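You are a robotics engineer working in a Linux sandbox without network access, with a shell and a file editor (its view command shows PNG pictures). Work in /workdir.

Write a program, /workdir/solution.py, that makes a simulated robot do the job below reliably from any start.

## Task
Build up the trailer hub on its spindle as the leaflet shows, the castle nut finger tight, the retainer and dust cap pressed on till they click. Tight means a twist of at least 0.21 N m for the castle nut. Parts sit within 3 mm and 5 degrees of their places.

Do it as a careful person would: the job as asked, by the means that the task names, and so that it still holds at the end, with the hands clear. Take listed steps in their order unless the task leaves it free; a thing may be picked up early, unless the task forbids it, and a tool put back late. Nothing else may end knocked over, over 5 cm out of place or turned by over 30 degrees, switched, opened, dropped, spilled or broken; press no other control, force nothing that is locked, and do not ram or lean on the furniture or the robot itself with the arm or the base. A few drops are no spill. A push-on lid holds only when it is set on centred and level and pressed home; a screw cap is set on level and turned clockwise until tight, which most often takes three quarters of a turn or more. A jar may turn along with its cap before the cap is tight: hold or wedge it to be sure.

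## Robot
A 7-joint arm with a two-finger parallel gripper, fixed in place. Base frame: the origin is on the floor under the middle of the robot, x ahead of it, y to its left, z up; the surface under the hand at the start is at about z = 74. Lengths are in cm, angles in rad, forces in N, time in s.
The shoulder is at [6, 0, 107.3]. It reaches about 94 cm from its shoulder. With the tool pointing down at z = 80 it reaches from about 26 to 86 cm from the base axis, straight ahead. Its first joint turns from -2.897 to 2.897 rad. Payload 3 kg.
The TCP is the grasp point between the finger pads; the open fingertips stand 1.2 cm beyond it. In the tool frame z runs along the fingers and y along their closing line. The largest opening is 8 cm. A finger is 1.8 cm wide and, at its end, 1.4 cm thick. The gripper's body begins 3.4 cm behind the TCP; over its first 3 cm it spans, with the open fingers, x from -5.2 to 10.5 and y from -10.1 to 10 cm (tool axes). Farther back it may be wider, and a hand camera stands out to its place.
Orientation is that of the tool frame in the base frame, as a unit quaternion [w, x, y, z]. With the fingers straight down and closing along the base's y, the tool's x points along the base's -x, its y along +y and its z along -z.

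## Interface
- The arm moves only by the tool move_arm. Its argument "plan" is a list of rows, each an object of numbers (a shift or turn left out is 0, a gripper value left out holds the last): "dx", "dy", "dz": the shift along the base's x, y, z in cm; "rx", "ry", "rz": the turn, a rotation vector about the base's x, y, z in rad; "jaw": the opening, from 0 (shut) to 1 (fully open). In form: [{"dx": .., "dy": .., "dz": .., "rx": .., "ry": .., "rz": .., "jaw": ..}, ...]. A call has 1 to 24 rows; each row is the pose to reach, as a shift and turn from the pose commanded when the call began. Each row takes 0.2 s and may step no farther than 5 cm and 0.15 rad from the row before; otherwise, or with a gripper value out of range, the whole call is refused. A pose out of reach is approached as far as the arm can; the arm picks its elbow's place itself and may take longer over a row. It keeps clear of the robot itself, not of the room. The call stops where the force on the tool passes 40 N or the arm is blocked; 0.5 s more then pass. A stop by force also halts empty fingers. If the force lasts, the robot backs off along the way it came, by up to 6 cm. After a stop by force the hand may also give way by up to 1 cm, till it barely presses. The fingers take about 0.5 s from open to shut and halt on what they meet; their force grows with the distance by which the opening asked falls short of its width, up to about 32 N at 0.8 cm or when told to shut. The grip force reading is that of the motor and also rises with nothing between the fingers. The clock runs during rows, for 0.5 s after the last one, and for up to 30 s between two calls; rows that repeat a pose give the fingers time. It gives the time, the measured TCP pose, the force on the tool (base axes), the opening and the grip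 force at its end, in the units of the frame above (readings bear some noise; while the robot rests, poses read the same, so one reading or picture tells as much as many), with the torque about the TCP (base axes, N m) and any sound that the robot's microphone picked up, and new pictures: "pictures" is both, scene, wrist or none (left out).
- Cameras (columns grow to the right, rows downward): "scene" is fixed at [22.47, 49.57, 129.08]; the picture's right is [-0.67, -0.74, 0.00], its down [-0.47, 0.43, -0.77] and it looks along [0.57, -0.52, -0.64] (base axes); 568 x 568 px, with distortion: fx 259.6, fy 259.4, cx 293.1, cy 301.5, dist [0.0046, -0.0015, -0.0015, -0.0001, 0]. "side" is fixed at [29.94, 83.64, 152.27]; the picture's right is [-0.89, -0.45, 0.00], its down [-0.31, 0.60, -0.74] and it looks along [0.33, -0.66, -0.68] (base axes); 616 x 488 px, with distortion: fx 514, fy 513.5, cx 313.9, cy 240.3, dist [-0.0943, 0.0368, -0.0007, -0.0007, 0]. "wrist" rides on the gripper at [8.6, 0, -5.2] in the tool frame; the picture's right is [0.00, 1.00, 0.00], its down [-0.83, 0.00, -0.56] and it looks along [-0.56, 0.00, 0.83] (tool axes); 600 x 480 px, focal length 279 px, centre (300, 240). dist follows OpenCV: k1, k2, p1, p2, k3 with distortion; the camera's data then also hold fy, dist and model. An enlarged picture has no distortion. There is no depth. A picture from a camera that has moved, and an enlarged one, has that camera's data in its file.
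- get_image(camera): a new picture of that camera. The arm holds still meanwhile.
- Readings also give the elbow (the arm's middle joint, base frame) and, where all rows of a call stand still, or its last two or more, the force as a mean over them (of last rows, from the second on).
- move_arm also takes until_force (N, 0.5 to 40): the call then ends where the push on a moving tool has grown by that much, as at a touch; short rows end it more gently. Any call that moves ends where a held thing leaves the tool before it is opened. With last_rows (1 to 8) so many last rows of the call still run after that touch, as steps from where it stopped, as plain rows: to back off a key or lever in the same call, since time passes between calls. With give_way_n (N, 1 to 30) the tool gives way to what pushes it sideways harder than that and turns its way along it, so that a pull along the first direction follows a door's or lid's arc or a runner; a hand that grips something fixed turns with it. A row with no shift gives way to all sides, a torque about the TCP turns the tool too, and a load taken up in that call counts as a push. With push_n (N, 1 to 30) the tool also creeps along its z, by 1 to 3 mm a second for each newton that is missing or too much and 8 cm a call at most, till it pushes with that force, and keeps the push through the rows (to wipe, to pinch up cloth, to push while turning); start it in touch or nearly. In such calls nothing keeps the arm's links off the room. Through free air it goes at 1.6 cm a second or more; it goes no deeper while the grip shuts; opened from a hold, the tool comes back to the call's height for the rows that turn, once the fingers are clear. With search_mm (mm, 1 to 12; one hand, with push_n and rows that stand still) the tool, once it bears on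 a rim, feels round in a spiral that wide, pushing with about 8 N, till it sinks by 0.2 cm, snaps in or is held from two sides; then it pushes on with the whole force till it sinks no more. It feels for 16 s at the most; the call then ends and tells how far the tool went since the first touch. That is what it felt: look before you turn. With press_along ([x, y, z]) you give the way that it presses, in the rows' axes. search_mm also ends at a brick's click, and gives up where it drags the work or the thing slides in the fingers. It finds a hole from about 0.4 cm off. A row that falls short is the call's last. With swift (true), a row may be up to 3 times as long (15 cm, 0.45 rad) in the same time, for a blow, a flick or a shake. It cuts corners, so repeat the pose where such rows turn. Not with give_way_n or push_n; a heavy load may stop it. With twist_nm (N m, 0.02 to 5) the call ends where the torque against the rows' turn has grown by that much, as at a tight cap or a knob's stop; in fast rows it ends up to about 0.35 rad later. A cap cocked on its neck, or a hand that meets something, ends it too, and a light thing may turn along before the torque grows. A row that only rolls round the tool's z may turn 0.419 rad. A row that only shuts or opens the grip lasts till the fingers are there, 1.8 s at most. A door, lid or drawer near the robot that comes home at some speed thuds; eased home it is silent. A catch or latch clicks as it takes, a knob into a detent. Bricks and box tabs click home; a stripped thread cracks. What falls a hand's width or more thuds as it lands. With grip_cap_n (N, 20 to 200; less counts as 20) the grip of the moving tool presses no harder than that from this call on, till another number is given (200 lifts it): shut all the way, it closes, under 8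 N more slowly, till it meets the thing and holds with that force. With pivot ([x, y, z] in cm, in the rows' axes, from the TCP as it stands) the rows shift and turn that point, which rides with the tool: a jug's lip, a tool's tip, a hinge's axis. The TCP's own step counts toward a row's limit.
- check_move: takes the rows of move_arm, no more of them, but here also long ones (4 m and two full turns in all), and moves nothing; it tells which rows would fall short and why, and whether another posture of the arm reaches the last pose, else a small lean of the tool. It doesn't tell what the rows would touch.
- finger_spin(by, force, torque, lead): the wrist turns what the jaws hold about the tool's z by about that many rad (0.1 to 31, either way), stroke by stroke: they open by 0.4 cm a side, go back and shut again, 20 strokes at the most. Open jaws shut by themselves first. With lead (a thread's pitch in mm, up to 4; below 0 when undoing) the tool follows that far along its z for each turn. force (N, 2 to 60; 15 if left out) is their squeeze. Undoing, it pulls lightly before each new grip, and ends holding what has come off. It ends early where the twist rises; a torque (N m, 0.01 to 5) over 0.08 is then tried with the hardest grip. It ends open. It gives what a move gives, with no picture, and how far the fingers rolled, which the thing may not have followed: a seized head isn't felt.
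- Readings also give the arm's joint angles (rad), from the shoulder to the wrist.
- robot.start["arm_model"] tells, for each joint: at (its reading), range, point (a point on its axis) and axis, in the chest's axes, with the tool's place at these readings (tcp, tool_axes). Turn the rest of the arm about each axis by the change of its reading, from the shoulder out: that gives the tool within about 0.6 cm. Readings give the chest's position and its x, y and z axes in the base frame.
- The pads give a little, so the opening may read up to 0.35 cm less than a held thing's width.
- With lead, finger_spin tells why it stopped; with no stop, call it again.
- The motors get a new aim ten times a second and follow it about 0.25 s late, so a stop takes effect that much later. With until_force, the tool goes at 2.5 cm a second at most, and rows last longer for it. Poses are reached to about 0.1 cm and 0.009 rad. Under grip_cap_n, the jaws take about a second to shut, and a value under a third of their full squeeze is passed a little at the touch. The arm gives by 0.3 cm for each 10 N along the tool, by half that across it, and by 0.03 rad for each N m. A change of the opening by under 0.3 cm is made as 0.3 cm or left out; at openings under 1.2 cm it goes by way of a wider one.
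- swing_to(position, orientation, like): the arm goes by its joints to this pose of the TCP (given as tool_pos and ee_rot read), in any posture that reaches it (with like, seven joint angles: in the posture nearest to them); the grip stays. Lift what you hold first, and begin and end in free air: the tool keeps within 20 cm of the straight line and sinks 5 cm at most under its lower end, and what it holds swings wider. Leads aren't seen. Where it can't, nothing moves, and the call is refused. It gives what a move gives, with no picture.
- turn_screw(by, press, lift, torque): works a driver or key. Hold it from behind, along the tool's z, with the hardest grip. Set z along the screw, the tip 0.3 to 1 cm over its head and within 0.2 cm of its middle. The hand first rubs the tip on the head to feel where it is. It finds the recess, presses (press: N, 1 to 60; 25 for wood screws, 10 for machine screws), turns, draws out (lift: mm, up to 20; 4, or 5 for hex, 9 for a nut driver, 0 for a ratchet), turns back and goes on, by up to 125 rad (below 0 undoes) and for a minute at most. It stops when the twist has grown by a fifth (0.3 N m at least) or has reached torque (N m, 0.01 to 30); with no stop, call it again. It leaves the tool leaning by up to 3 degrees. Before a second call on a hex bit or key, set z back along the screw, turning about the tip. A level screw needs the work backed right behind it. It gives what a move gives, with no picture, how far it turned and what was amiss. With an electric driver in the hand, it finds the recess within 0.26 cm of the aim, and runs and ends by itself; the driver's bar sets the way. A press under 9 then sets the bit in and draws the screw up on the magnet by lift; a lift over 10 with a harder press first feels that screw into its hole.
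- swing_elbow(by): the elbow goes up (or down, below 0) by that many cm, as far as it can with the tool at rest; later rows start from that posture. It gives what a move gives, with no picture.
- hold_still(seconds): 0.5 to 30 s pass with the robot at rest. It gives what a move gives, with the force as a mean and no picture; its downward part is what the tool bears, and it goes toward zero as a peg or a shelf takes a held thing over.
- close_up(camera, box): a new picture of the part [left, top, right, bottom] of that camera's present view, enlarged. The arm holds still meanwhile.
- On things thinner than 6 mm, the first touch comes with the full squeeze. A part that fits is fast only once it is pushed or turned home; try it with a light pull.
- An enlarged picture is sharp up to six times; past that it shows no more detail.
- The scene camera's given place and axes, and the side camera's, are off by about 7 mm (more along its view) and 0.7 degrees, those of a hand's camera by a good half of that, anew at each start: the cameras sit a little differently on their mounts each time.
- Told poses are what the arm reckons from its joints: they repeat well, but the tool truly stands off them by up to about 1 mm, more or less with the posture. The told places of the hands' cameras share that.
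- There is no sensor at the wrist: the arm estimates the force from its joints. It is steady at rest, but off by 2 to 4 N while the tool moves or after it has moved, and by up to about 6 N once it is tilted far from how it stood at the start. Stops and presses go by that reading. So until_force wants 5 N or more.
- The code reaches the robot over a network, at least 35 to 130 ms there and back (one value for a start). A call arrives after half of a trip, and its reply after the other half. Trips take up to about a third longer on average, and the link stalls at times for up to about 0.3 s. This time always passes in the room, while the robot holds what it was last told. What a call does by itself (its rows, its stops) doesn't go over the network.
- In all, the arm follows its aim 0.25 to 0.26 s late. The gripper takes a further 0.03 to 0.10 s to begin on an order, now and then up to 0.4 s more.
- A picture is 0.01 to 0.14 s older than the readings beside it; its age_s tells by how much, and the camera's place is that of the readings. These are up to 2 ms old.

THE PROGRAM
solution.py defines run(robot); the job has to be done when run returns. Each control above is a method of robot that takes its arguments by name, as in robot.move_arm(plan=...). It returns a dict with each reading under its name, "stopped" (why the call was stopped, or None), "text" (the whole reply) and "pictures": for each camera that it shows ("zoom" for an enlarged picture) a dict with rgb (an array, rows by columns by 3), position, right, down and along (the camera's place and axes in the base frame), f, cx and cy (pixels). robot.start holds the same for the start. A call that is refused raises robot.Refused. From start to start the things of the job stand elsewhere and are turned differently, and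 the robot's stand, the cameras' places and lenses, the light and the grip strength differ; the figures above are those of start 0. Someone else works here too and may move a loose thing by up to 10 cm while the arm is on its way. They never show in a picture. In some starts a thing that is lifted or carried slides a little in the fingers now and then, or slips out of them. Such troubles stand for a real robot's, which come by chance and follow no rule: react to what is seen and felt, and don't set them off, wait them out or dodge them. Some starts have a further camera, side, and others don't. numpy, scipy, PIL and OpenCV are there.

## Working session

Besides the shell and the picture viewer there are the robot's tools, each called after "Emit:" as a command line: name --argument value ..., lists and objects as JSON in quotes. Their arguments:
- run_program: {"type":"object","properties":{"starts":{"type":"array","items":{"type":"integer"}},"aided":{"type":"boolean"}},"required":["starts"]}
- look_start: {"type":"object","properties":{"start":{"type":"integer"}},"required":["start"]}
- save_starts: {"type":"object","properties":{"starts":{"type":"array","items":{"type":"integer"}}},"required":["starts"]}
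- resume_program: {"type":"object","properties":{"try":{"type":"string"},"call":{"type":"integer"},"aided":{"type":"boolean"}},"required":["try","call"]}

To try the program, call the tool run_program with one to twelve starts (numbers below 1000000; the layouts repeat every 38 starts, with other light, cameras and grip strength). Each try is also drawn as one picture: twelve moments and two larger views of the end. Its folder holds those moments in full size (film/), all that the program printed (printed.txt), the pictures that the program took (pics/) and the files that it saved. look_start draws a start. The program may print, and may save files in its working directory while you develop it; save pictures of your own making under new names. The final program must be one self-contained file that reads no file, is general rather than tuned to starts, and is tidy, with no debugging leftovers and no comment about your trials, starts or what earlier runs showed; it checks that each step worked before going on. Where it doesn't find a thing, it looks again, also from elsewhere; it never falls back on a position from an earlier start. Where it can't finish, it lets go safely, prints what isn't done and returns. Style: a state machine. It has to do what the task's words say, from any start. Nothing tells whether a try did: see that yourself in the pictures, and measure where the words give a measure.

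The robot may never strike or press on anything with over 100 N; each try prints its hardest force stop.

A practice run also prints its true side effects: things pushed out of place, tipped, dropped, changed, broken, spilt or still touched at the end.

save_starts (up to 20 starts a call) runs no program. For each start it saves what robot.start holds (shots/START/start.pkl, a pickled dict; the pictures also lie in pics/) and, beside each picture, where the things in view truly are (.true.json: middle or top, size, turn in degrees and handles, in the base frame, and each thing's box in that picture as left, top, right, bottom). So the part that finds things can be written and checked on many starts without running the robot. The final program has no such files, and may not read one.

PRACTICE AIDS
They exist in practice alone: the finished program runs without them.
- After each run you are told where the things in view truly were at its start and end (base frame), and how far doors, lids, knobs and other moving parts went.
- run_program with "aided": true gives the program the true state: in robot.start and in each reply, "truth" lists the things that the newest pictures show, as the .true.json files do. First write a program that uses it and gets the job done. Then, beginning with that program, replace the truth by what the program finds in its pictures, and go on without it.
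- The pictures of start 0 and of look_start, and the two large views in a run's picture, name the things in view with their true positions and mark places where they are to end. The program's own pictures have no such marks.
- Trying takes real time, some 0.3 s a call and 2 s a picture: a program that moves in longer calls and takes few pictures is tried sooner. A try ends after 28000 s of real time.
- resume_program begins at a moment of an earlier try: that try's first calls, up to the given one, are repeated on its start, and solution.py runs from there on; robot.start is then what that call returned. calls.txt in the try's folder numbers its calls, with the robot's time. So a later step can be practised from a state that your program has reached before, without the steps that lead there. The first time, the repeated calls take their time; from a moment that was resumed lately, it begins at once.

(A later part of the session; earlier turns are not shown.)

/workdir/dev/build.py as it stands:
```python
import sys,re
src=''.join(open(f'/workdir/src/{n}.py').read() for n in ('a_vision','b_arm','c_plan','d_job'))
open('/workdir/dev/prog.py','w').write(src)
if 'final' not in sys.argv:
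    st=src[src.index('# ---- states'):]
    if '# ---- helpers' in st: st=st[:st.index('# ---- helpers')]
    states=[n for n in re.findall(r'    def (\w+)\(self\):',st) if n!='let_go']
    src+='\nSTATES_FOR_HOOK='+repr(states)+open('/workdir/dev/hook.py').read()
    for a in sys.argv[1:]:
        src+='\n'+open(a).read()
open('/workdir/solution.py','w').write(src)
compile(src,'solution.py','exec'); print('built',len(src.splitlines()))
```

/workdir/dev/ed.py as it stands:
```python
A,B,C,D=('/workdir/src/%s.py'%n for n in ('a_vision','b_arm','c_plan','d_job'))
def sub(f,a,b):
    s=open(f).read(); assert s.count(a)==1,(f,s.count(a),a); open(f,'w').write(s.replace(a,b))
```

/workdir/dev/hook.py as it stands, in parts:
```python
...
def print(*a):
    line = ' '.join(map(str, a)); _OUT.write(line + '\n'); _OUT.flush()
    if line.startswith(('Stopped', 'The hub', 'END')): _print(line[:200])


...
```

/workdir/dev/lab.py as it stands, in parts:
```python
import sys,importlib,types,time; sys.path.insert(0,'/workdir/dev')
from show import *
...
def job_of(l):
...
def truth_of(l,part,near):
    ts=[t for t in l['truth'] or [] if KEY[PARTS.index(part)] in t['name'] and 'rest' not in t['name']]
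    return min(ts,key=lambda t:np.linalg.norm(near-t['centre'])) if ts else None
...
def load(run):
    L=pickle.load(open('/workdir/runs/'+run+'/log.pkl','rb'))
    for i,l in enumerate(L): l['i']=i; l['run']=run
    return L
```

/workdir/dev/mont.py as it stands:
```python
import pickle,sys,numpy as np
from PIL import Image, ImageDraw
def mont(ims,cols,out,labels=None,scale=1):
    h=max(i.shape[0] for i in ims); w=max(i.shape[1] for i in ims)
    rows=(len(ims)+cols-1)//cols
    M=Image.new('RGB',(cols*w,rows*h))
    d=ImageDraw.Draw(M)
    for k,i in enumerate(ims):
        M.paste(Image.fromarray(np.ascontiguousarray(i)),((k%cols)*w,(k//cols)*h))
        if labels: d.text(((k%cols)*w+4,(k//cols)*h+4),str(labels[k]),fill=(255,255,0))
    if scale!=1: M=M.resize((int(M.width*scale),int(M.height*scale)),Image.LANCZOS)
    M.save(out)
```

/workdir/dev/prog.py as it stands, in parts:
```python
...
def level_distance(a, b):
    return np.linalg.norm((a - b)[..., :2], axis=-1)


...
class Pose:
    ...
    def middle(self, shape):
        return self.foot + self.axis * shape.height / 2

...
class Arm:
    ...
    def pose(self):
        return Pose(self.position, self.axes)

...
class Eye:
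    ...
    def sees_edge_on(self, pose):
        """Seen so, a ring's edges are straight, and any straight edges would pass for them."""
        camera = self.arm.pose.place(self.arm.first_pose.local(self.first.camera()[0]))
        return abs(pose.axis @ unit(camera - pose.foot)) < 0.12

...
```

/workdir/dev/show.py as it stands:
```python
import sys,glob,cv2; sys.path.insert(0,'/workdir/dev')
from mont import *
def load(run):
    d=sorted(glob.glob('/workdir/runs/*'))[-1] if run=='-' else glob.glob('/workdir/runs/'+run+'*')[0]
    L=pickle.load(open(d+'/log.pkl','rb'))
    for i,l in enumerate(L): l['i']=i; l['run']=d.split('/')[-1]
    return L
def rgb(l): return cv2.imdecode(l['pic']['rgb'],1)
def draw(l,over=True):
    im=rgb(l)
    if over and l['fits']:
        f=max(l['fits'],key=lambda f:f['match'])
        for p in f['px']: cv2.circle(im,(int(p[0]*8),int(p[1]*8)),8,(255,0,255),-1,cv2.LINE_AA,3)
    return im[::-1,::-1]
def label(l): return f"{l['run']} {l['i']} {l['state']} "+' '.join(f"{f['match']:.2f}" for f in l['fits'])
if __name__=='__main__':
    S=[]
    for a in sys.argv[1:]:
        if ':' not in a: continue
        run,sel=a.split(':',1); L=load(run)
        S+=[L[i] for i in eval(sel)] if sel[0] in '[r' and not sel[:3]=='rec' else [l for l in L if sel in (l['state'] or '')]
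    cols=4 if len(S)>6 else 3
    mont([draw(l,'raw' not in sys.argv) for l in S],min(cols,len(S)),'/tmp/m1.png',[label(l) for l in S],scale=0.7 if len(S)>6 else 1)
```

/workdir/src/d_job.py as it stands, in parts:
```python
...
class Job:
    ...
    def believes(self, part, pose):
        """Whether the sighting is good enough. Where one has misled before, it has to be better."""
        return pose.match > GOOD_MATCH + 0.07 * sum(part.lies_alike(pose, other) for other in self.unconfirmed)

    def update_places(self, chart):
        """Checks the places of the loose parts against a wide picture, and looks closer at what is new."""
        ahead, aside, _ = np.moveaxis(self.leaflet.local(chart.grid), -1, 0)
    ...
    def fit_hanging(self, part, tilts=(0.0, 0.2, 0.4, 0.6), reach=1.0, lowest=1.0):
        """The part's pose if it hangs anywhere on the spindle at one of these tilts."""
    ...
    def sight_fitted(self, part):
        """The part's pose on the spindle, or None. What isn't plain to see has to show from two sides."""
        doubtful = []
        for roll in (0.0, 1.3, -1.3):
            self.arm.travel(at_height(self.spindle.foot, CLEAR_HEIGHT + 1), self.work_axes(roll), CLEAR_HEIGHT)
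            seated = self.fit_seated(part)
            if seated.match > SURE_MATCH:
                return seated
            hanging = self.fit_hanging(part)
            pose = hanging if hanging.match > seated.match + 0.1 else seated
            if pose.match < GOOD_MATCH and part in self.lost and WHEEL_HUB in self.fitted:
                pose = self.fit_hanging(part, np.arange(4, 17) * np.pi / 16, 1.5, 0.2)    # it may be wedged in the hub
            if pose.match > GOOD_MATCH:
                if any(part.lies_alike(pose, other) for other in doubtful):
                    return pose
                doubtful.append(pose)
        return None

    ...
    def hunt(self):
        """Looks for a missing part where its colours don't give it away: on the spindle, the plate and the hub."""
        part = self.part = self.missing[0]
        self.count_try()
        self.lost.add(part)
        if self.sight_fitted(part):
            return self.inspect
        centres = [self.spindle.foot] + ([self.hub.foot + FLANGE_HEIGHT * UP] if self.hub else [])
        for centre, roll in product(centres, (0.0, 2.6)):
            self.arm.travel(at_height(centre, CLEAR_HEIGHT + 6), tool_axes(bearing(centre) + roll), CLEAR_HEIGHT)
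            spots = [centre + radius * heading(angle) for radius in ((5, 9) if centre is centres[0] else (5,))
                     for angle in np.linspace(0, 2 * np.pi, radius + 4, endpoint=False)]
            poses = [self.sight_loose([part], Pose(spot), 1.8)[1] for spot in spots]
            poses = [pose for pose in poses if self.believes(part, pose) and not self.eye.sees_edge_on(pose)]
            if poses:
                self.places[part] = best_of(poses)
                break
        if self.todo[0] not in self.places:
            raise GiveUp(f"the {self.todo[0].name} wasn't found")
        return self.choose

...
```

View /workdir/runs/085_start76/film.png

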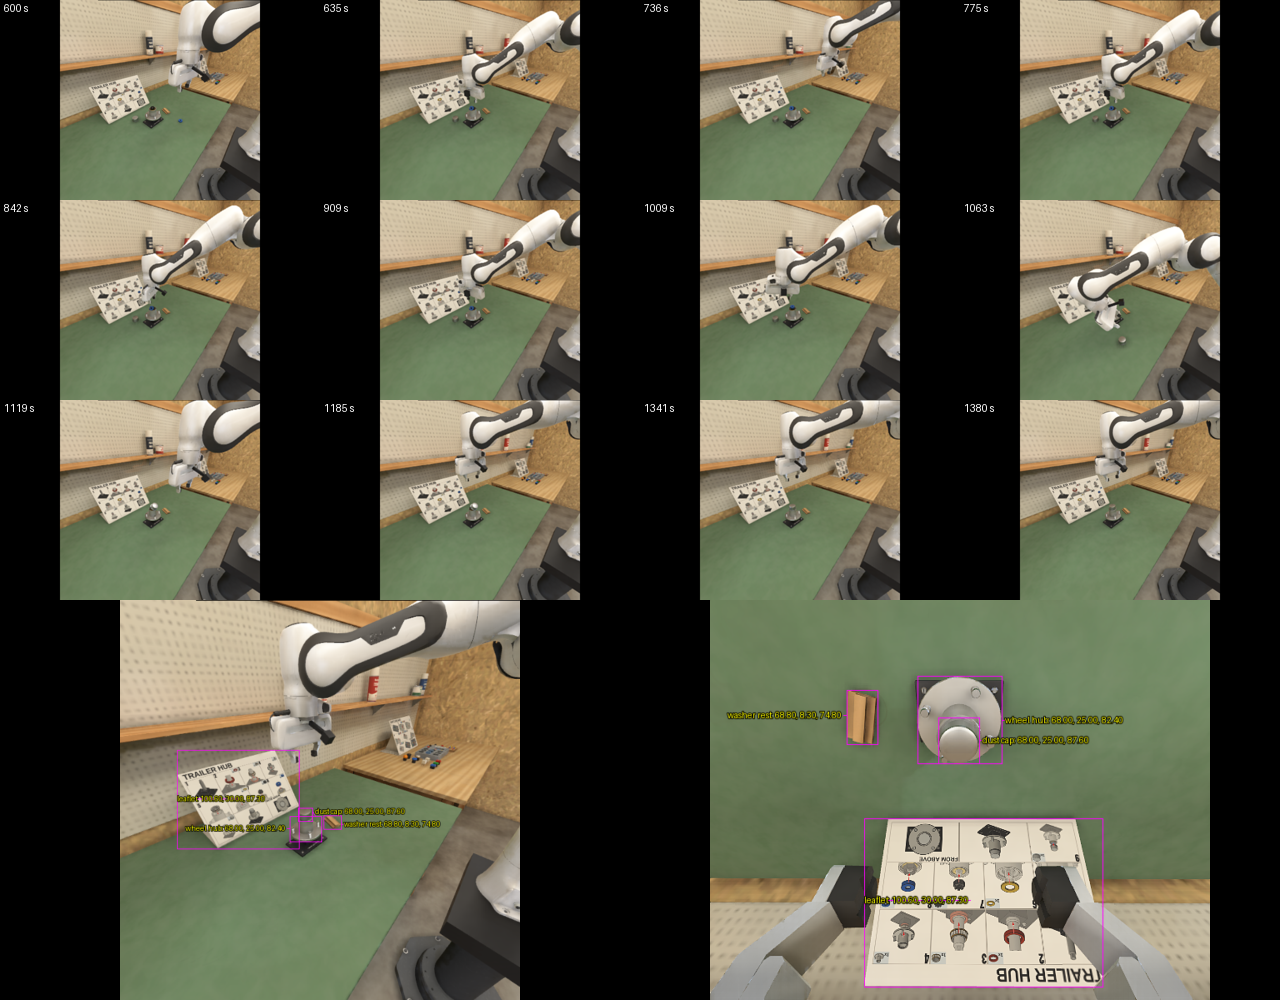

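```bash
cd /workdir && awk '/FAULT1.3/{f=1} f' runs/085_start76/dev.txt | cut -c1-170 | head -120
```

```text
   !! Interrupted FAULT1.3
      186 move_arm {'until_force': 6.0} p [66.89, 25.6, 90.92] F [-0.2, 0.7, 0.9] op 4.63 {"row 6: touch; the commanded pose now lies on the row's line, as far 
[188] t=1090.5 recover dust cap p [66.95 25.53 90.92] op 7.02
[190] t=1092.1 inspect dust cap p [66.88 25.57 93.05] op 7.02
    fit[61] CAP [67.94 24.83 85.61] tilt 0.4 m 0.13 err [ 1.74  0.14 -1.79] true tilt 36
    fit[62] CAP [67.73 24.52 86.85] tilt 35.1 m 0.46 err [ 0.67  0.16 -0.84] true tilt 36
    fit[63] CAP [67.98 25.01 85.51] tilt 1.6 m 0.25 err [ 1.8   0.35 -1.9 ] true tilt 36
    fit[64] CAP [68.09 24.59 86.37] tilt 24.0 m 0.28 err [ 1.32 -0.43 -1.17] true tilt 36
    fit[65] CAP [67.93 25.05 85.42] tilt 0.4 m 0.19 err [ 1.74  0.34 -1.98] true tilt 36
    fit[66] CAP [68.19 25.16 86.82] tilt 33.4 m 0.33 err [ 1.12  0.59 -0.84] true tilt 36
[199] t=1111.2 survey dust cap p [68.1  24.97 94.1 ] op 7.02
    fit[68] CAP [89.49 11.76 74.  ] tilt 0.0 m 0.07 err [ 23.29 -12.94 -13.4 ] true tilt 36
    fit[69] CAP [83.84 53.43 74.01] tilt 0.0 m 0.09 err [ 17.64  28.73 -13.39] true tilt 36
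    fit[70] CAP [84.24 -6.21 74.01] tilt 0.0 m 0.09 err [ 18.04 -30.91 -13.39] true tilt 36
    fit[71] CAP [89.44 11.75 74.01] tilt 0.0 m 0.06 err [ 23.24 -12.95 -13.39] true tilt 36
    fallen[71] CAP [85.73 13.44 74.73] tilt 21.2 m 0.30 err [ 20.11 -11.27 -12.78] true tilt 36
    fallen[71] CAP [85.75 13.23 75.21] tilt 34.4 m 0.55 err [ 20.45 -11.47 -12.47] true tilt 36
    fit[72] CAP [83.82 53.39 74.01] tilt 0.0 m 0.09 err [ 17.62  28.69 -13.39] true tilt 36
    fallen[72] CAP [84.81 52.83 76.48] tilt 93.0 m 0.26 err [ 17.66  29.42 -12.61] true tilt 36
    fallen[72] CAP [82.83 56.1  76.47] tilt 83.3 m 0.34 err [ 17.49  30.06 -12.35] true tilt 36
    fit[73] CAP [84.28 -6.26 74.  ] tilt 0.0 m 0.10 err [ 18.08 -30.96 -13.4 ] true tilt 36
    fallen[73] CAP [84.84 -5.34 76.61] tilt 93.9 m 0.24 err [ 17.65 -31.29 -12.5 ] true tilt 36
    fit[75] CAP [91.04 12.55 74.01] tilt 0.0 m 0.11 err [ 24.84 -12.15 -13.39] true tilt 36
    fit[76] CAP [90.83 47.7  74.01] tilt 0.0 m 0.14 err [ 24.63  23.   -13.39] true tilt 36
    fit[77] CAP [64.07 20.76 80.3 ] tilt 0.0 m 0.12 err [-2.13 -3.94 -7.1 ] true tilt 36
    fit[78] CAP [91.04 12.53 74.  ] tilt 0.0 m 0.09 err [ 24.84 -12.17 -13.4 ] true tilt 36
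    fallen[78] CAP [90.49  8.7  76.7 ] tilt 96.1 m 0.25 err [ 24.7  -14.46 -12.47] true tilt 36
    fit[79] CAP [90.99 47.79 74.  ] tilt 0.0 m 0.12 err [ 24.79  23.09 -13.4 ] true tilt 36
    fallen[79] CAP [90.34 47.19 74.31] tilt 8.6 m 0.19 err [ 24.27  22.69 -13.11] true tilt 36
    fit[80] CAP [64.06 20.62 80.39] tilt 0.0 m 0.17 err [-2.14 -4.08 -7.01] true tilt 36
    fallen[80] CAP [65.9  20.63 76.56] tilt 96.2 m 0.75 err [ -1.89  -4.06 -12.61] true tilt 36
    fallen[80] CAP [64.24 20.33 82.49] tilt 70.7 m 0.42 err [-1.22 -3.05 -5.98] true tilt 36
[216] t=1184.7 choose dust cap p [ 66.1   24.96 109.95] op 7.02
[216] t=1184.7 approach dust cap p [ 66.1   24.96 109.95] op 7.02
      219 move_arm {} p [63.51, 20.53, 89.93] F [-2.2, 1.2, -1.5] op 6.71 {'row 3: the force on the tool passed its limit at 40 N (the readings 
   !! Interrupted stopped in row 3: the force on the tool passed its limit at 40 N (the readings are from after the stop); the commanded pose is now the measured one
    grasp roll -0.08 tilt 0.42 shift [-0.77 -0.2   0.  ] cost 50.9 direct False
[219] t=1230.1 recover dust cap p [63.51 20.53 89.93] op 6.71
[221] t=1231.9 survey dust cap p [63.47 20.44 93.08] op 7.02
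[223] t=1234.1 choose dust cap p [ 44.04  24.95 110.01] op 7.02
[223] t=1234.1 approach dust cap p [ 44.04  24.95 110.01] op 7.02
    fit[82] CAP [61.81 18.24 80.35] tilt 0.0 m 0.21 err [-6.19 -6.76 -5.65] true tilt 0
    fallen[82] CAP [60.9  17.75 81.05] tilt 18.6 m 0.38 err [-6.85 -6.81 -5.04] true tilt 0
    fallen[82] CAP [62.   22.04 76.59] tilt 61.3 m 0.44 err [ -4.59  -2.96 -10.24] true tilt 0
    grasp roll 0.68 tilt 0.11 shift [-4.77  0.01  2.6 ] cost 55.7 direct False
[227] t=1240.0 survey dust cap p [59.48 20.62 85.99] op 6.71
    fit[84] CAP [83.75 24.5  73.99] tilt 0.0 m 0.13 err [ 15.75  -0.5  -12.01] true tilt 0
    fit[85] CAP [89.56 11.7  74.  ] tilt 0.0 m 0.04 err [ 21.56 -13.3  -12.  ] true tilt 0
    fit[86] CAP [84.09 -5.55 74.01] tilt 0.0 m 0.11 err [ 16.09 -30.55 -11.99] true tilt 0
    fit[87] CAP [83.77 24.4  73.98] tilt 0.0 m 0.12 err [ 15.77  -0.6  -12.02] true tilt 0
    fallen[87] CAP [83.02 24.68 74.71] tilt 18.2 m 0.47 err [ 15.51  -0.41 -11.37] true tilt 0
    fallen[87] CAP [84.98 24.83 77.44] tilt 118.3 m 0.43 err [ 15.57  -0.17 -10.92] true tilt 0
    fit[88] CAP [89.51 11.78 74.02] tilt 0.0 m 0.11 err [ 21.51 -13.22 -11.98] true tilt 0
    fallen[88] CAP [85.8  13.28 74.72] tilt 21.4 m 0.27 err [ 18.38 -11.71 -11.39] true tilt 0
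    fallen[88] CAP [85.59 13.25 75.36] tilt 34.8 m 0.48 err [ 18.5  -11.73 -10.92] true tilt 0
    fit[89] CAP [84.12 -5.57 74.01] tilt 0.0 m 0.09 err [ 16.12 -30.57 -11.99] true tilt 0
    fallen[89] CAP [84.55 -4.53 76.59] tilt 93.8 m 0.18 err [ 15.56 -30.79 -11.11] true tilt 0
    fit[91] CAP [90.88 11.62 74.01] tilt 0.0 m 0.06 err [ 22.88 -13.38 -11.99] true tilt 0
    fit[92] CAP [90.99 47.74 74.  ] tilt 0.0 m 0.12 err [ 22.99  22.74 -12.  ] true tilt 0
    fit[93] CAP [64.66 22.64 80.35] tilt 0.0 m 0.13 err [-3.34 -2.36 -5.65] true tilt 0
    fit[94] CAP [91.06 11.49 73.98] tilt 0.0 m 0.07 err [ 23.06 -13.51 -12.02] true tilt 0
    fallen[94] CAP [90.77  8.55 76.83] tilt 97.6 m 0.43 err [ 23.2  -14.92 -10.98] true tilt 0
    fallen[94] CAP [92.31 12.61 77.71] tilt 127.2 m 0.56 err [ 23.03 -12.37 -10.85] true tilt 0
    fit[95] CAP [90.81 47.64 74.  ] tilt 0.0 m 0.17 err [ 22.81  22.64 -12.  ] true tilt 0
    fallen[95] CAP [89.41 50.21 76.64] tilt 97.4 m 0.22 err [ 22.09  23.77 -11.16] true tilt 0
    fit[96] CAP [64.59 21.68 80.35] tilt 0.0 m 0.09 err [-3.41 -3.32 -5.65] true tilt 0
    fallen[96] CAP [65.9  20.89 76.67] tilt 96.3 m 0.75 err [ -3.69  -4.11 -11.11] true tilt 0
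    fallen[96] CAP [61.8  23.1  82.81] tilt 82.7 m 0.33 err [-4.62 -1.75 -4.59] true tilt 0
[244] t=1341.5 choose dust cap p [ 66.09  24.95 109.99] op 6.71
[244] t=1341.5 approach dust cap p [ 66.09  24.95 109.99] op 6.71
    grasp roll 0.65 tilt 0.11 shift [-4.77  0.01  2.6 ] cost 55.7 direct False
END t 1341.5 calls 244 pictures 97 cpu 722
```

```bash
cd /workdir && python dev/show.py "085_start76:[80,96,62]" && echo ok
```

```text
ok
```

View /tmp/m1.png

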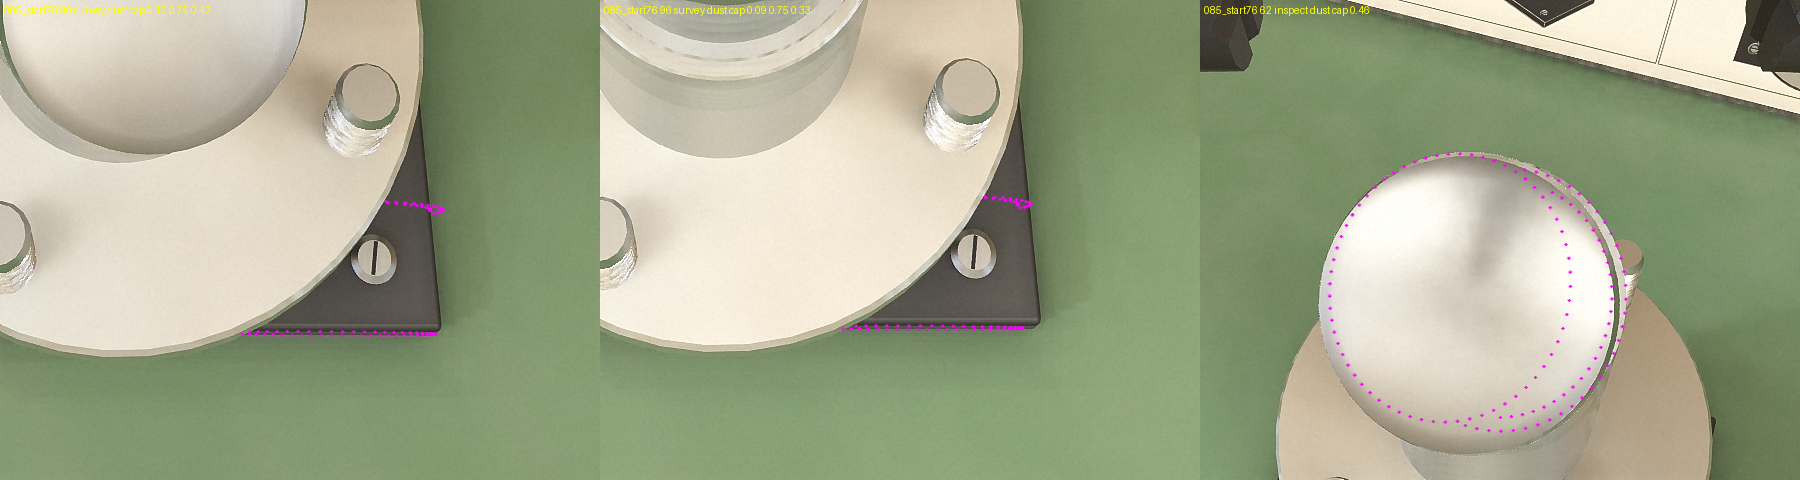

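```bash
cd /workdir && cat > /tmp/e1.py <<'EOF'
import sys; sys.path.insert(0,'/workdir/dev')
from ed import *
sub(D,'''np.arange(4, 17) * np.pi / 16, 1.5, 0.2)    # it may be wedged in the hub''','''np.arange(2, 17) * np.pi / 16, 1.8, 0.2)    # it may lie cocked on the hub''')
sub(D,'''        """Whether the sighting is good enough. Where one has misled before, it has to be better."""
        return pose.match''','''        """Whether the sighting is good enough. Where one has misled before, it has to be better."""
        among_edges = any(level_distance(pose.foot, other.foot) < 11 for other in (self.spindle, self.hub) if other)
        if among_edges and self.eye.sees_edge_on(pose):
            return False
        return pose.match''')
sub(D,'''if self.believes(part, pose) and not self.eye.sees_edge_on(pose)]''','''if self.believes(part, pose)]''')
EOF
python /tmp/e1.py && python dev/build.py && cat > /tmp/t5.py <<'EOF'
import sys; sys.path.insert(0,'/workdir/dev')
from lab import *
cases=[('085_start76',i) for i in (62,64,66,29,35,32)]
for run,i in cases[int(sys.argv[1])::2]:
    l=load(run)[i]; j,v=job_of(l); t0=time.time(); p=j.fit_hanging(j.part,np.arange(2, 17) * np.pi / 16, 1.8, 0.2); t=truth_of(l,j.part,p.middle(j.part.shape))
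    print(run,i,j.part.name,'m %.2f tilt %.0f'%(p.match,np.degrees(p.tilt)),t and (t['tilt'],t['centre'],p.middle(j.part.shape)-t['centre']),'t %.0f'%(time.time()-t0),flush=True)
EOF
nproc; (python /tmp/t5.py 0 & python /tmp/t5.py 1; wait)
```

```text
built 1624
2
085_start76 62 dust cap m 0.91 tilt 33 (36, [66.2, 24.7, 89.0], array([ 0.03, -0.02, -0.1 ])) t 141
085_start76 64 dust cap m 0.98 tilt 36 (36, [66.2, 24.7, 89.0], array([ 0.12, -0.08, -0.08])) t 143
085_start76 29 nut retainer m 0.91 tilt 52 (52, [67.6, 26.3, 87.5], array([-0.01, -0.17,  0.01])) t 49
085_start76 32 nut retainer m 0.91 tilt 53 (52, [67.6, 26.3, 87.5], array([ 0.04, -0.68,  0.51])) t 50
085_start76 66 dust cap m 0.98 tilt 36 (36, [66.2, 24.7, 89.0], array([ 0.09, -0.03, -0.02])) t 121
085_start76 35 nut retainer m 0.91 tilt 52 (52, [67.6, 26.3, 87.5], array([ 0.02, -0.07,  0.04])) t 29
```

Emit:
run_program --starts '[77,78,79,80,81,82,83,84,85,86]'

```text
start 77: the program ran to its end; ended at 451 s after 217 calls; force stops 0; side effects: none; picture: runs/086_start77/film.png
truly, at the start (base frame, cm): grease seal middle [69.4, 35.9, 74.4], turned 91.0 degrees; taper bearing middle [60.6, 42.9, 74.7], turned -8.0 degrees; wheel hub middle [75.8, 15.2, 78.0], turned 92.0 degrees; taper bearing middle [59.8, 5.9, 74.8], turned 68.0 degrees; spindle washer middle [61.0, -11.3, 75.7], turned 106.0 degrees; castle nut middle [44.8, -8.5, 74.9], turned 111.0 degrees; nut retainer middle [69.5, -5.3, 74.5], turned -105.0 degrees; dust cap middle [48.8, 25.2, 75.6], turned 141.0 degrees
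truly, at the end (base frame, cm): grease seal middle [63.0, 20.0, 78.2], turned 90.0 degrees; taper bearing middle [63.0, 20.0, 79.5], turned -22.0 degrees; wheel hub middle [63.0, 20.0, 82.4], turned -160.0 degrees; taper bearing middle [63.0, 20.0, 85.0], turned 24.0 degrees; spindle washer middle [63.0, 20.0, 85.9], turned 114.0 degrees; castle nut middle [63.0, 20.0, 86.9], turned 146.0 degrees; nut retainer middle [63.0, 20.0, 88.0], turned -84.0 degrees; dust cap middle [63.0, 20.0, 87.4], turned 144.0 degrees; leaflet middle [94.9, 25.5, 87.3], turned -86.0 degrees
The hub is built up.
END t 451.4 calls 217 pictures 57 cpu 42

start 78: the program ran to its end; ended at 547 s after 277 calls; force stops 0; side effects: none; picture: runs/086_start78/film.png
truly, at the start (base frame, cm): grease seal middle [55.1, 32.2, 74.4], turned 101.0 degrees; taper bearing middle [62.5, 47.6, 74.7], turned -86.0 degrees; wheel hub middle [76.5, 46.9, 78.0], turned -140.0 degrees; taper bearing middle [70.5, 10.1, 74.8], turned 80.0 degrees; spindle washer middle [52.8, 9.9, 75.7], turned 76.0 degrees; castle nut middle [85.8, 24.8, 74.9], turned 39.0 degrees; nut retainer middle [83.3, 14.3, 74.5], turned -83.0 degrees; dust cap middle [58.4, 40.2, 75.6], turned 18.0 degrees; washer rest middle [52.8, 9.9, 74.8], turned -14.0 degrees
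truly, at the end (base frame, cm): grease seal middle [68.0, 30.0, 78.2], turned 8.0 degrees; taper bearing middle [68.0, 30.0, 79.5], turned -90.0 degrees; wheel hub middle [68.0, 30.0, 82.4], turned -156.0 degrees; taper bearing middle [68.0, 30.0, 85.0], turned 86.0 degrees; spindle washer middle [68.0, 30.0, 85.9], turned 116.0 degrees; castle nut middle [68.0, 30.0, 86.9], turned -64.0 degrees; nut retainer middle [68.0, 30.0, 88.0], turned -68.0 degrees; dust cap middle [68.0, 30.0, 87.4], turned 66.0 degrees; leaflet middle [99.6, 31.5, 87.3], turned -90.0 degrees; washer rest middle [52.8, 9.9, 74.8], turned -14.0 degrees
The hub is built up.
END t 546.7 calls 277 pictures 71 cpu 54

start 79: the program ran to its end; ended at 721 s after 378 calls; force stops 0; side effects: none; picture: runs/086_start79/film.png
truly, at the start (base frame, cm): grease seal middle [26.3, 52.5, 74.4], turned 145.0 degrees; taper bearing middle [45.5, 38.4, 74.7], turned -41.0 degrees; wheel hub middle [42.9, 67.7, 78.0], turned 139.0 degrees; taper bearing middle [61.6, 29.0, 74.8], turned 113.0 degrees; spindle washer middle [78.9, 23.4, 75.7], turned 103.0 degrees; castle nut middle [80.2, 47.1, 74.9], turned -51.0 degrees; nut retainer middle [53.2, 33.1, 74.5], turned -17.0 degrees; dust cap middle [70.0, 35.1, 75.6], turned -154.0 degrees
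truly, at the end (base frame, cm): grease seal middle [26.3, 52.5, 74.4], turned 145.0 degrees; taper bearing middle [45.5, 38.4, 74.7], turned -41.0 degrees; wheel hub middle [42.9, 67.7, 78.0], turned 139.0 degrees; taper bearing middle [61.6, 29.0, 74.8], turned 113.0 degrees; spindle washer middle [78.9, 23.4, 75.7], turned 103.0 degrees; castle nut middle [80.2, 47.1, 74.9], turned -51.0 degrees; nut retainer middle [53.2, 33.1, 74.5], turned -17.0 degrees; dust cap middle [70.0, 35.1, 75.6], turned -154.0 degrees; leaflet middle [82.2, 67.3, 87.3], turned -44.0 degrees; washer rest middle [78.9, 23.4, 74.8], turned 13.0 degrees
Stopped: the grease seal couldn't be fitted. Not fitted: grease seal, inner bearing, wheel hub, outer bearing, spindle washer, castle nut, nut retainer, dust cap.
END t 721.1 calls 378 pictures 169 cpu 151

start 80: the program ran to its end; ended at 546 s after 267 calls; force stops 0; side effects: none; picture: runs/086_start80/film.png
truly, at the start (base frame, cm): grease seal middle [66.5, 63.1, 74.4], turned 159.0 degrees; taper bearing middle [45.8, 48.9, 74.7], turned 113.0 degrees; wheel hub middle [71.3, 42.7, 78.0], turned 101.0 degrees; taper bearing middle [64.2, 8.1, 74.8], turned 107.0 degrees; spindle washer middle [50.3, 5.1, 75.7], turned 119.0 degrees; castle nut middle [74.9, 15.3, 74.9], turned 175.0 degrees; nut retainer middle [76.6, 6.0, 74.5], turned 111.0 degrees; dust cap middle [54.8, 16.0, 75.6], turned 9.0 degrees; washer rest middle [50.3, 5.1, 74.8], turned 29.0 degrees
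truly, at the end (base frame, cm): grease seal middle [68.0, 25.0, 78.2], turned -26.0 degrees; taper bearing middle [68.0, 25.0, 79.5], turned 90.0 degrees; wheel hub middle [68.1, 25.0, 82.4], turned 113.0 degrees; taper bearing middle [68.0, 25.0, 85.0], turned 90.0 degrees; spindle washer middle [68.0, 25.1, 85.9], turned 114.0 degrees; castle nut middle [68.0, 25.0, 86.9], turned 38.0 degrees; nut retainer middle [68.0, 25.0, 88.0], turned 128.0 degrees; dust cap middle [68.1, 25.0, 87.4], turned 13.0 degrees; leaflet middle [94.1, 30.2, 87.3], turned -81.0 degrees; washer rest middle [50.3, 5.1, 74.8], turned 29.0 degrees
The hub is built up.
END t 545.6 calls 267 pictures 67 cpu 51

start 81: the program ran to its end; ended at 579 s after 284 calls; force stops 0; side effects: none; picture: runs/086_start81/film.png
truly, at the start (base frame, cm): grease seal middle [57.5, 43.0, 74.4], turned -35.0 degrees; taper bearing middle [74.3, 48.8, 74.7], turned 77.0 degrees; wheel hub middle [72.7, 35.7, 78.0], turned 163.0 degrees; taper bearing middle [47.2, 4.4, 74.8], turned 101.0 degrees; spindle washer middle [56.7, -8.5, 75.7], turned 71.0 degrees; castle nut middle [60.9, -19.3, 74.9], turned 131.0 degrees; nut retainer middle [80.3, 10.0, 74.5], turned 48.0 degrees; dust cap middle [48.6, 19.0, 75.6], turned -47.0 degrees
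truly, at the end (base frame, cm): grease seal middle [63.0, 20.0, 78.2], turned -30.0 degrees; taper bearing middle [63.0, 20.0, 79.5], turned 68.0 degrees; wheel hub middle [63.0, 20.0, 82.4], turned 109.0 degrees; taper bearing middle [63.0, 20.0, 85.0], turned 110.0 degrees; spindle washer middle [63.1, 20.1, 85.9], turned 111.0 degrees; castle nut middle [63.0, 20.0, 86.9], turned 158.0 degrees; nut retainer middle [63.0, 20.0, 88.0], turned 73.0 degrees; dust cap middle [63.0, 20.0, 87.4], turned -52.0 degrees; leaflet middle [95.4, 11.1, 87.3], turned -87.0 degrees
The hub is built up.
END t 578.6 calls 284 pictures 73 cpu 54

start 82: the program ran to its end; ended at 498 s after 253 calls; force stops 0; side effects: none; picture: runs/086_start82/film.png
truly, at the start (base frame, cm): grease seal middle [51.2, 0.3, 74.4], turned -120.0 degrees; taper bearing middle [47.9, 11.5, 74.7], turned 131.0 degrees; wheel hub middle [72.1, 15.4, 78.0], turned -30.0 degrees; taper bearing middle [58.2, -12.4, 74.8], turned 113.0 degrees; spindle washer middle [69.0, -21.1, 75.7], turned 89.0 degrees; castle nut middle [47.1, -34.0, 74.9], turned 157.0 degrees; nut retainer middle [76.3, -3.0, 74.5], turned 161.0 degrees; dust cap middle [43.5, -9.2, 75.6], turned 177.0 degrees
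truly, at the end (base frame, cm): grease seal middle [63.0, 0.0, 78.2], turned -130.0 degrees; taper bearing middle [63.0, 0.0, 79.5], turned 113.0 degrees; wheel hub middle [63.1, 0.0, 82.4], turned 0.0 degrees; taper bearing middle [63.0, 0.0, 85.0], turned 43.0 degrees; spindle washer middle [63.0, 0.0, 85.9], turned 92.0 degrees; castle nut middle [63.0, 0.0, 86.9], turned -160.0 degrees; nut retainer middle [63.0, 0.0, 88.0], turned 134.0 degrees; dust cap middle [63.1, 0.0, 87.4], turned -169.0 degrees; washer rest middle [69.0, -21.1, 74.8], turned -1.0 degrees; leaflet middle [94.1, -7.6, 87.3], turned -93.0 degrees
The hub is built up.
END t 498.0 calls 253 pictures 65 cpu 47

start 83: the program ran to its end; ended at 525 s after 244 calls; force stops 0; side effects: none; picture: runs/086_start83/film.png
truly, at the start (base frame, cm): grease seal middle [78.2, 26.1, 74.4], turned -131.0 degrees; taper bearing middle [53.8, 26.1, 74.7], turned 103.0 degrees; wheel hub middle [68.1, 54.1, 78.0], turned 124.0 degrees; taper bearing middle [74.8, 16.8, 74.8], turned 113.0 degrees; spindle washer middle [60.8, 0.5, 75.7], turned 100.0 degrees; castle nut middle [63.9, 12.8, 74.9], turned 110.0 degrees; nut retainer middle [51.3, 11.0, 74.5], turned -78.0 degrees; dust cap middle [71.0, 6.3, 75.6], turned 71.0 degrees; washer rest middle [60.8, 0.5, 74.8], turned 10.0 degrees
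truly, at the end (base frame, cm): grease seal middle [68.0, 30.0, 78.2], turned 86.0 degrees; taper bearing middle [68.0, 30.0, 79.5], turned 107.0 degrees; wheel hub middle [68.0, 30.0, 82.4], turned 116.0 degrees; taper bearing middle [68.0, 30.0, 85.0], turned 42.0 degrees; spindle washer middle [68.0, 30.0, 85.9], turned 119.0 degrees; castle nut middle [68.0, 30.0, 86.9], turned 98.0 degrees; nut retainer middle [68.0, 30.0, 88.0], turned -66.0 degrees; dust cap middle [68.0, 30.0, 87.5], turned 91.0 degrees; leaflet middle [97.5, 24.9, 87.3], turned -89.0 degrees
The hub is built up.
END t 524.8 calls 244 pictures 63 cpu 49

start 84: the program ran to its end; ended at 518 s after 265 calls; force stops 0; side effects: none; picture: runs/086_start84/film.png
truly, at the start (base frame, cm): grease seal middle [52.7, 11.4, 74.4], turned -64.0 degrees; taper bearing middle [55.0, 28.3, 74.7], turned 18.0 degrees; wheel hub middle [70.4, 41.4, 78.0], turned -16.0 degrees; taper bearing middle [52.9, -3.3, 74.8], turned 120.0 degrees; spindle washer middle [57.0, -21.9, 75.7], turned 120.0 degrees; castle nut middle [61.1, -4.2, 74.9], turned 19.0 degrees; nut retainer middle [69.3, -26.4, 74.5], turned -132.0 degrees; dust cap middle [70.0, -10.8, 75.6], turned 87.0 degrees; washer rest middle [57.0, -21.9, 74.8], turned 30.0 degrees
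truly, at the end (base frame, cm): grease seal middle [63.0, 10.0, 78.2], turned -86.0 degrees; taper bearing middle [63.0, 10.0, 79.5], turned 0.0 degrees; wheel hub middle [63.0, 10.0, 82.4], turned -80.0 degrees; taper bearing middle [63.0, 10.0, 85.0], turned 104.0 degrees; spindle washer middle [63.1, 10.0, 85.9], turned 115.0 degrees; castle nut middle [63.0, 10.0, 86.9], turned -92.0 degrees; nut retainer middle [63.0, 10.0, 88.0], turned -98.0 degrees; dust cap middle [63.0, 10.0, 87.4], turned 107.0 degrees; leaflet middle [92.3, 0.3, 87.3], turned -90.0 degrees
The hub is built up.
END t 517.8 calls 265 pictures 69 cpu 51

start 85: the program ran to its end; ended at 564 s after 286 calls; force stops 1, the hardest at 40 N; side effects: none; picture: runs/086_start85/film.png
truly, at the start (base frame, cm): grease seal middle [74.2, 26.7, 74.4], turned 87.0 degrees; taper bearing middle [48.6, 57.9, 74.7], turned -169.0 degrees; wheel hub middle [70.1, 47.0, 78.0], turned -163.0 degrees; taper bearing middle [53.9, 15.1, 74.8], turned 56.0 degrees; spindle washer middle [51.2, 4.9, 75.7], turned 75.0 degrees; castle nut middle [75.5, 19.5, 74.9], turned -138.0 degrees; nut retainer middle [39.4, 20.1, 74.5], turned -133.0 degrees; dust cap middle [63.0, 16.7, 75.6], turned 153.0 degrees; washer rest middle [51.2, 4.9, 74.8], turned -15.0 degrees
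truly, at the end (base frame, cm): grease seal middle [63.0, 30.0, 78.2], turned -22.0 degrees; taper bearing middle [63.0, 30.0, 79.5], turned 158.0 degrees; wheel hub middle [63.0, 30.0, 82.4], turned -153.0 degrees; taper bearing middle [63.0, 30.1, 85.0], turned 54.0 degrees; spindle washer middle [63.0, 30.0, 85.9], turned 119.0 degrees; castle nut middle [63.0, 30.0, 86.9], turned 103.0 degrees; nut retainer middle [63.0, 30.0, 88.0], turned -136.0 degrees; dust cap middle [63.0, 30.0, 87.4], turned 104.0 degrees; leaflet middle [94.9, 36.2, 87.3], turned -94.0 degrees; washer rest middle [51.2, 4.9, 74.8], turned -15.0 degrees
The hub is built up.
END t 564.0 calls 286 pictures 76 cpu 61

start 86: the program ran to its end; ended at 512 s after 244 calls; force stops 0; side effects: none; picture: runs/086_start86/film.png
truly, at the start (base frame, cm): grease seal middle [58.0, 22.2, 74.4], turned -117.0 degrees; taper bearing middle [76.1, 50.4, 74.7], turned -69.0 degrees; wheel hub middle [55.4, 45.6, 78.0], turned 165.0 degrees; taper bearing middle [70.3, 17.5, 74.8], turned 108.0 degrees; spindle washer middle [70.6, 5.8, 75.7], turned 112.0 degrees; castle nut middle [83.3, 13.8, 74.9], turned -22.0 degrees; nut retainer middle [48.6, 14.6, 74.5], turned -137.0 degrees; dust cap middle [70.3, -4.7, 75.6], turned 35.0 degrees
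truly, at the end (base frame, cm): grease seal middle [73.0, 30.0, 78.2], turned -114.0 degrees; taper bearing middle [73.0, 30.0, 79.5], turned 113.0 degrees; wheel hub middle [73.0, 30.0, 82.3], turned 113.0 degrees; taper bearing middle [73.0, 30.0, 85.0], turned 61.0 degrees; spindle washer middle [73.0, 30.0, 85.9], turned 125.0 degrees; castle nut middle [73.0, 30.0, 86.9], turned -35.0 degrees; nut retainer middle [73.0, 30.0, 88.0], turned -133.0 degrees; dust cap middle [73.0, 30.0, 87.4], turned 63.0 degrees; leaflet middle [100.2, 30.3, 87.3], turned -89.0 degrees; washer rest middle [70.6, 5.8, 74.8], turned 22.0 degrees
The hub is built up.
END t 511.5 calls 244 pictures 63 cpu 47
```

```bash
cd /workdir; cut -c1-200 runs/086_start79/dev.txt | head -90
```

```text
[1] t=None find_spindle grease seal p [ 40.85  16.62 105.46] op 8.0
    fit[2] SPINDLE_AND_PLATE [60.1  45.01 73.45] tilt 0.5 m 0.77 
[3] t=None calibrate grease seal p [ 40.85  16.62 105.46] op 8.0
    fit[3] SPINDLE [59.45 45.73 73.4 ] tilt 0.3 m 0.95 
    fit[4] SPINDLE [58.39 45.7  73.06] tilt 0.3 m 0.27 
    fit[5] SPINDLE [60.33 44.99 73.68] tilt 0.7 m 0.23 
    fit[6] SPINDLE [58.22 44.98 74.65] tilt 0.7 m 0.24 
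    fit[7] SPINDLE [59.98 44.33 73.87] tilt 0.2 m 0.84 
    fit[8] SPINDLE [58.85 44.73 73.88] tilt 0.1 m 0.90 
   !! Interrupted the spindle couldn't be measured
    mount [-0.38 -0.53 -1.2   0.5  -0.05 -0.05] spindle [58.7  44.59 74.  ] 0.787
[16] t=31.1 recover grease seal p [58.87 44.56 88.13] op 8.0
[18] t=33.6 find_spindle grease seal p [58.79 44.53 93.15] op 6.91
    fit[10] SPINDLE_AND_PLATE [58.72 44.6  74.05] tilt 0.0 m 0.95 
[20] t=33.6 calibrate grease seal p [58.79 44.53 93.15] op 6.91
    fit[11] SPINDLE [58.7  44.63 73.98] tilt 0.0 m 0.94 
    fit[12] SPINDLE [58.45 45.66 72.8 ] tilt 0.1 m 0.28 
    fit[13] SPINDLE [60.29 44.88 73.55] tilt 0.2 m 0.22 
    fit[14] SPINDLE [58.42 44.86 75.02] tilt 0.4 m 0.24 
    fit[15] SPINDLE [59.98 44.32 73.87] tilt 0.2 m 0.82 
    fit[16] SPINDLE [58.86 44.71 73.89] tilt 0.1 m 0.84 
   !! Interrupted the spindle couldn't be measured
    mount [-0.34 -0.55 -1.21  0.45 -0.2   0.09] spindle [58.69 44.6  74.  ] 0.785
[34] t=66.2 recover grease seal p [58.8  44.52 88.09] op 6.91
[36] t=68.4 find_spindle grease seal p [58.71 44.5  93.11] op 6.91
    fit[18] SPINDLE_AND_PLATE [58.68 44.6  74.05] tilt 0.1 m 0.98 
[38] t=68.4 calibrate grease seal p [58.71 44.5  93.11] op 6.91
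    fit[19] SPINDLE [58.73 44.59 74.01] tilt 0.0 m 0.92 
    fit[20] SPINDLE [58.4  45.73 72.91] tilt 0.3 m 0.24 
    fit[21] SPINDLE [60.25 44.92 73.49] tilt 0.5 m 0.24 
    fit[22] SPINDLE [58.42 44.88 75.  ] tilt 0.4 m 0.28 
    fit[23] SPINDLE [59.98 44.31 73.83] tilt 0.2 m 0.81 
    fit[24] SPINDLE [58.8  44.75 73.87] tilt 0.1 m 0.88 
   !! Interrupted the spindle couldn't be measured
    mount [-0.38 -0.54 -1.21  0.6  -0.04 -0.09] spindle [58.66 44.58 74.  ] 0.787
[52] t=100.9 recover grease seal p [58.77 44.56 88.1 ] op 6.91
[54] t=103.2 find_spindle grease seal p [58.7  44.57 93.1 ] op 6.91
    fit[26] SPINDLE_AND_PLATE [58.69 44.56 74.02] tilt 0.1 m 0.95 
[56] t=103.2 calibrate grease seal p [58.7  44.57 93.1 ] op 6.91
    fit[27] SPINDLE [58.67 44.61 73.96] tilt 0.1 m 0.89 
    fit[28] SPINDLE [58.32 45.73 72.85] tilt 0.7 m 0.23 
    fit[29] SPINDLE [60.31 45.03 73.64] tilt 0.8 m 0.23 
    fit[30] SPINDLE [58.38 44.9  74.89] tilt 0.1 m 0.26 
    fit[31] SPINDLE [59.97 44.32 73.84] tilt 0.2 m 0.81 
    fit[32] SPINDLE [58.83 44.74 73.89] tilt 0.2 m 0.90 
   !! Interrupted the spindle couldn't be measured
    mount [-0.34 -0.53 -1.2   0.54 -0.16  0.05] spindle [58.69 44.61 74.  ] 0.786
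[70] t=134.5 recover grease seal p [58.8  44.59 88.09] op 6.91
[72] t=136.7 find_spindle grease seal p [58.82 44.55 93.12] op 6.91
    fit[34] SPINDLE_AND_PLATE [58.66 44.62 74.06] tilt 0.0 m 0.97 
[74] t=136.7 calibrate grease seal p [58.82 44.55 93.12] op 6.91
    fit[35] SPINDLE [58.7  44.6  73.95] tilt 0.0 m 0.92 
    fit[36] SPINDLE [58.57 45.74 72.84] tilt 0.8 m 0.23 
    fit[37] SPINDLE [60.37 44.67 72.87] tilt 1.4 m 0.22 
    fit[38] SPINDLE [58.42 44.89 75.07] tilt 0.7 m 0.25 
    fit[39] SPINDLE [59.96 44.32 73.86] tilt 0.2 m 0.88 
    fit[40] SPINDLE [58.82 44.74 73.89] tilt 0.1 m 0.89 
   !! Interrupted the spindle couldn't be measured
    mount [-0.36 -0.54 -1.21  0.5  -0.1  -0.05] spindle [58.68 44.59 74.  ] 0.788
[88] t=168.6 recover grease seal p [58.78 44.6  88.09] op 6.91
[90] t=170.9 find_spindle grease seal p [58.76 44.55 93.08] op 6.91
    fit[42] SPINDLE_AND_PLATE [58.71 44.6  74.05] tilt 0.0 m 0.96 
[92] t=170.9 calibrate grease seal p [58.76 44.55 93.08] op 6.91
    fit[43] SPINDLE [58.71 44.6  73.96] tilt 0.0 m 0.94 
    fit[44] SPINDLE [58.46 45.7  72.67] tilt 0.4 m 0.27 
    fit[45] SPINDLE [59.82 44.77 73.06] tilt 0.7 m 0.25 
    fit[46] SPINDLE [58.37 44.78 74.26] tilt 2.0 m 0.31 
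    fit[47] SPINDLE [59.99 44.36 73.86] tilt 0.2 m 0.82 
    fit[48] SPINDLE [58.87 44.73 73.91] tilt 0.1 m 0.88 
   !! Interrupted the spindle couldn't be measured
    mount [-0.36 -0.53 -1.2   0.45 -0.11 -0.01] spindle [58.72 44.61 74.  ] 0.786
[106] t=202.8 recover grease seal p [58.82 44.58 88.08] op 6.91
[108] t=205.1 find_spindle grease seal p [58.8  44.55 93.12] op 6.91
    fit[50] SPINDLE_AND_PLATE [58.72 44.61 74.07] tilt 0.1 m 0.95 
[110] t=205.1 calibrate grease seal p [58.8  44.55 93.12] op 6.91
    fit[51] SPINDLE [58.72 44.65 73.99] tilt 0.0 m 0.91 
    fit[52] SPINDLE [58.42 45.66 72.89] tilt 0.2 m 0.25 
    fit[53] SPINDLE [59.68 44.84 72.7 ] tilt 0.7 m 0.20 
    fit[54] SPINDLE [58.34 44.99 74.27] tilt 1.4 m 0.30 
    fit[55] SPINDLE [59.98 44.32 73.83] tilt 0.2 m 0.79 
    fit[56] SPINDLE [58.82 44.71 73.9 ] tilt 0.1 m 0.88 
   !! Interrupted the spindle couldn't be measured
    mount [-0.32 -0.52 -1.2   0.54 -0.23  0.11] spindle [58.7  44.61 74.  ] 0.785
[124] t=236.7 recover grease seal p [58.78 44.56 88.1 ] op 6.91
[126] t=238.9 find_spindle grease seal p [58.78 44.53 93.08] op 6.91
    fit[58] SPINDLE_AND_PLATE [58.7  44.6  74.06] tilt 0.1 m 0.95 
[128] t=238.9 calibrate grease seal p [58.78 44.53 93.08] op 6.91
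    fit[59] SPINDLE [58.73 44.61 74.  ] tilt 0.0 m 0.94 
    fit[60] SPINDLE [58.55 45.74 72.85] tilt 0.6 m 0.23 
    fit[61] SPINDLE [59.7  44.84 72.94] tilt 1.2 m 0.22 
```

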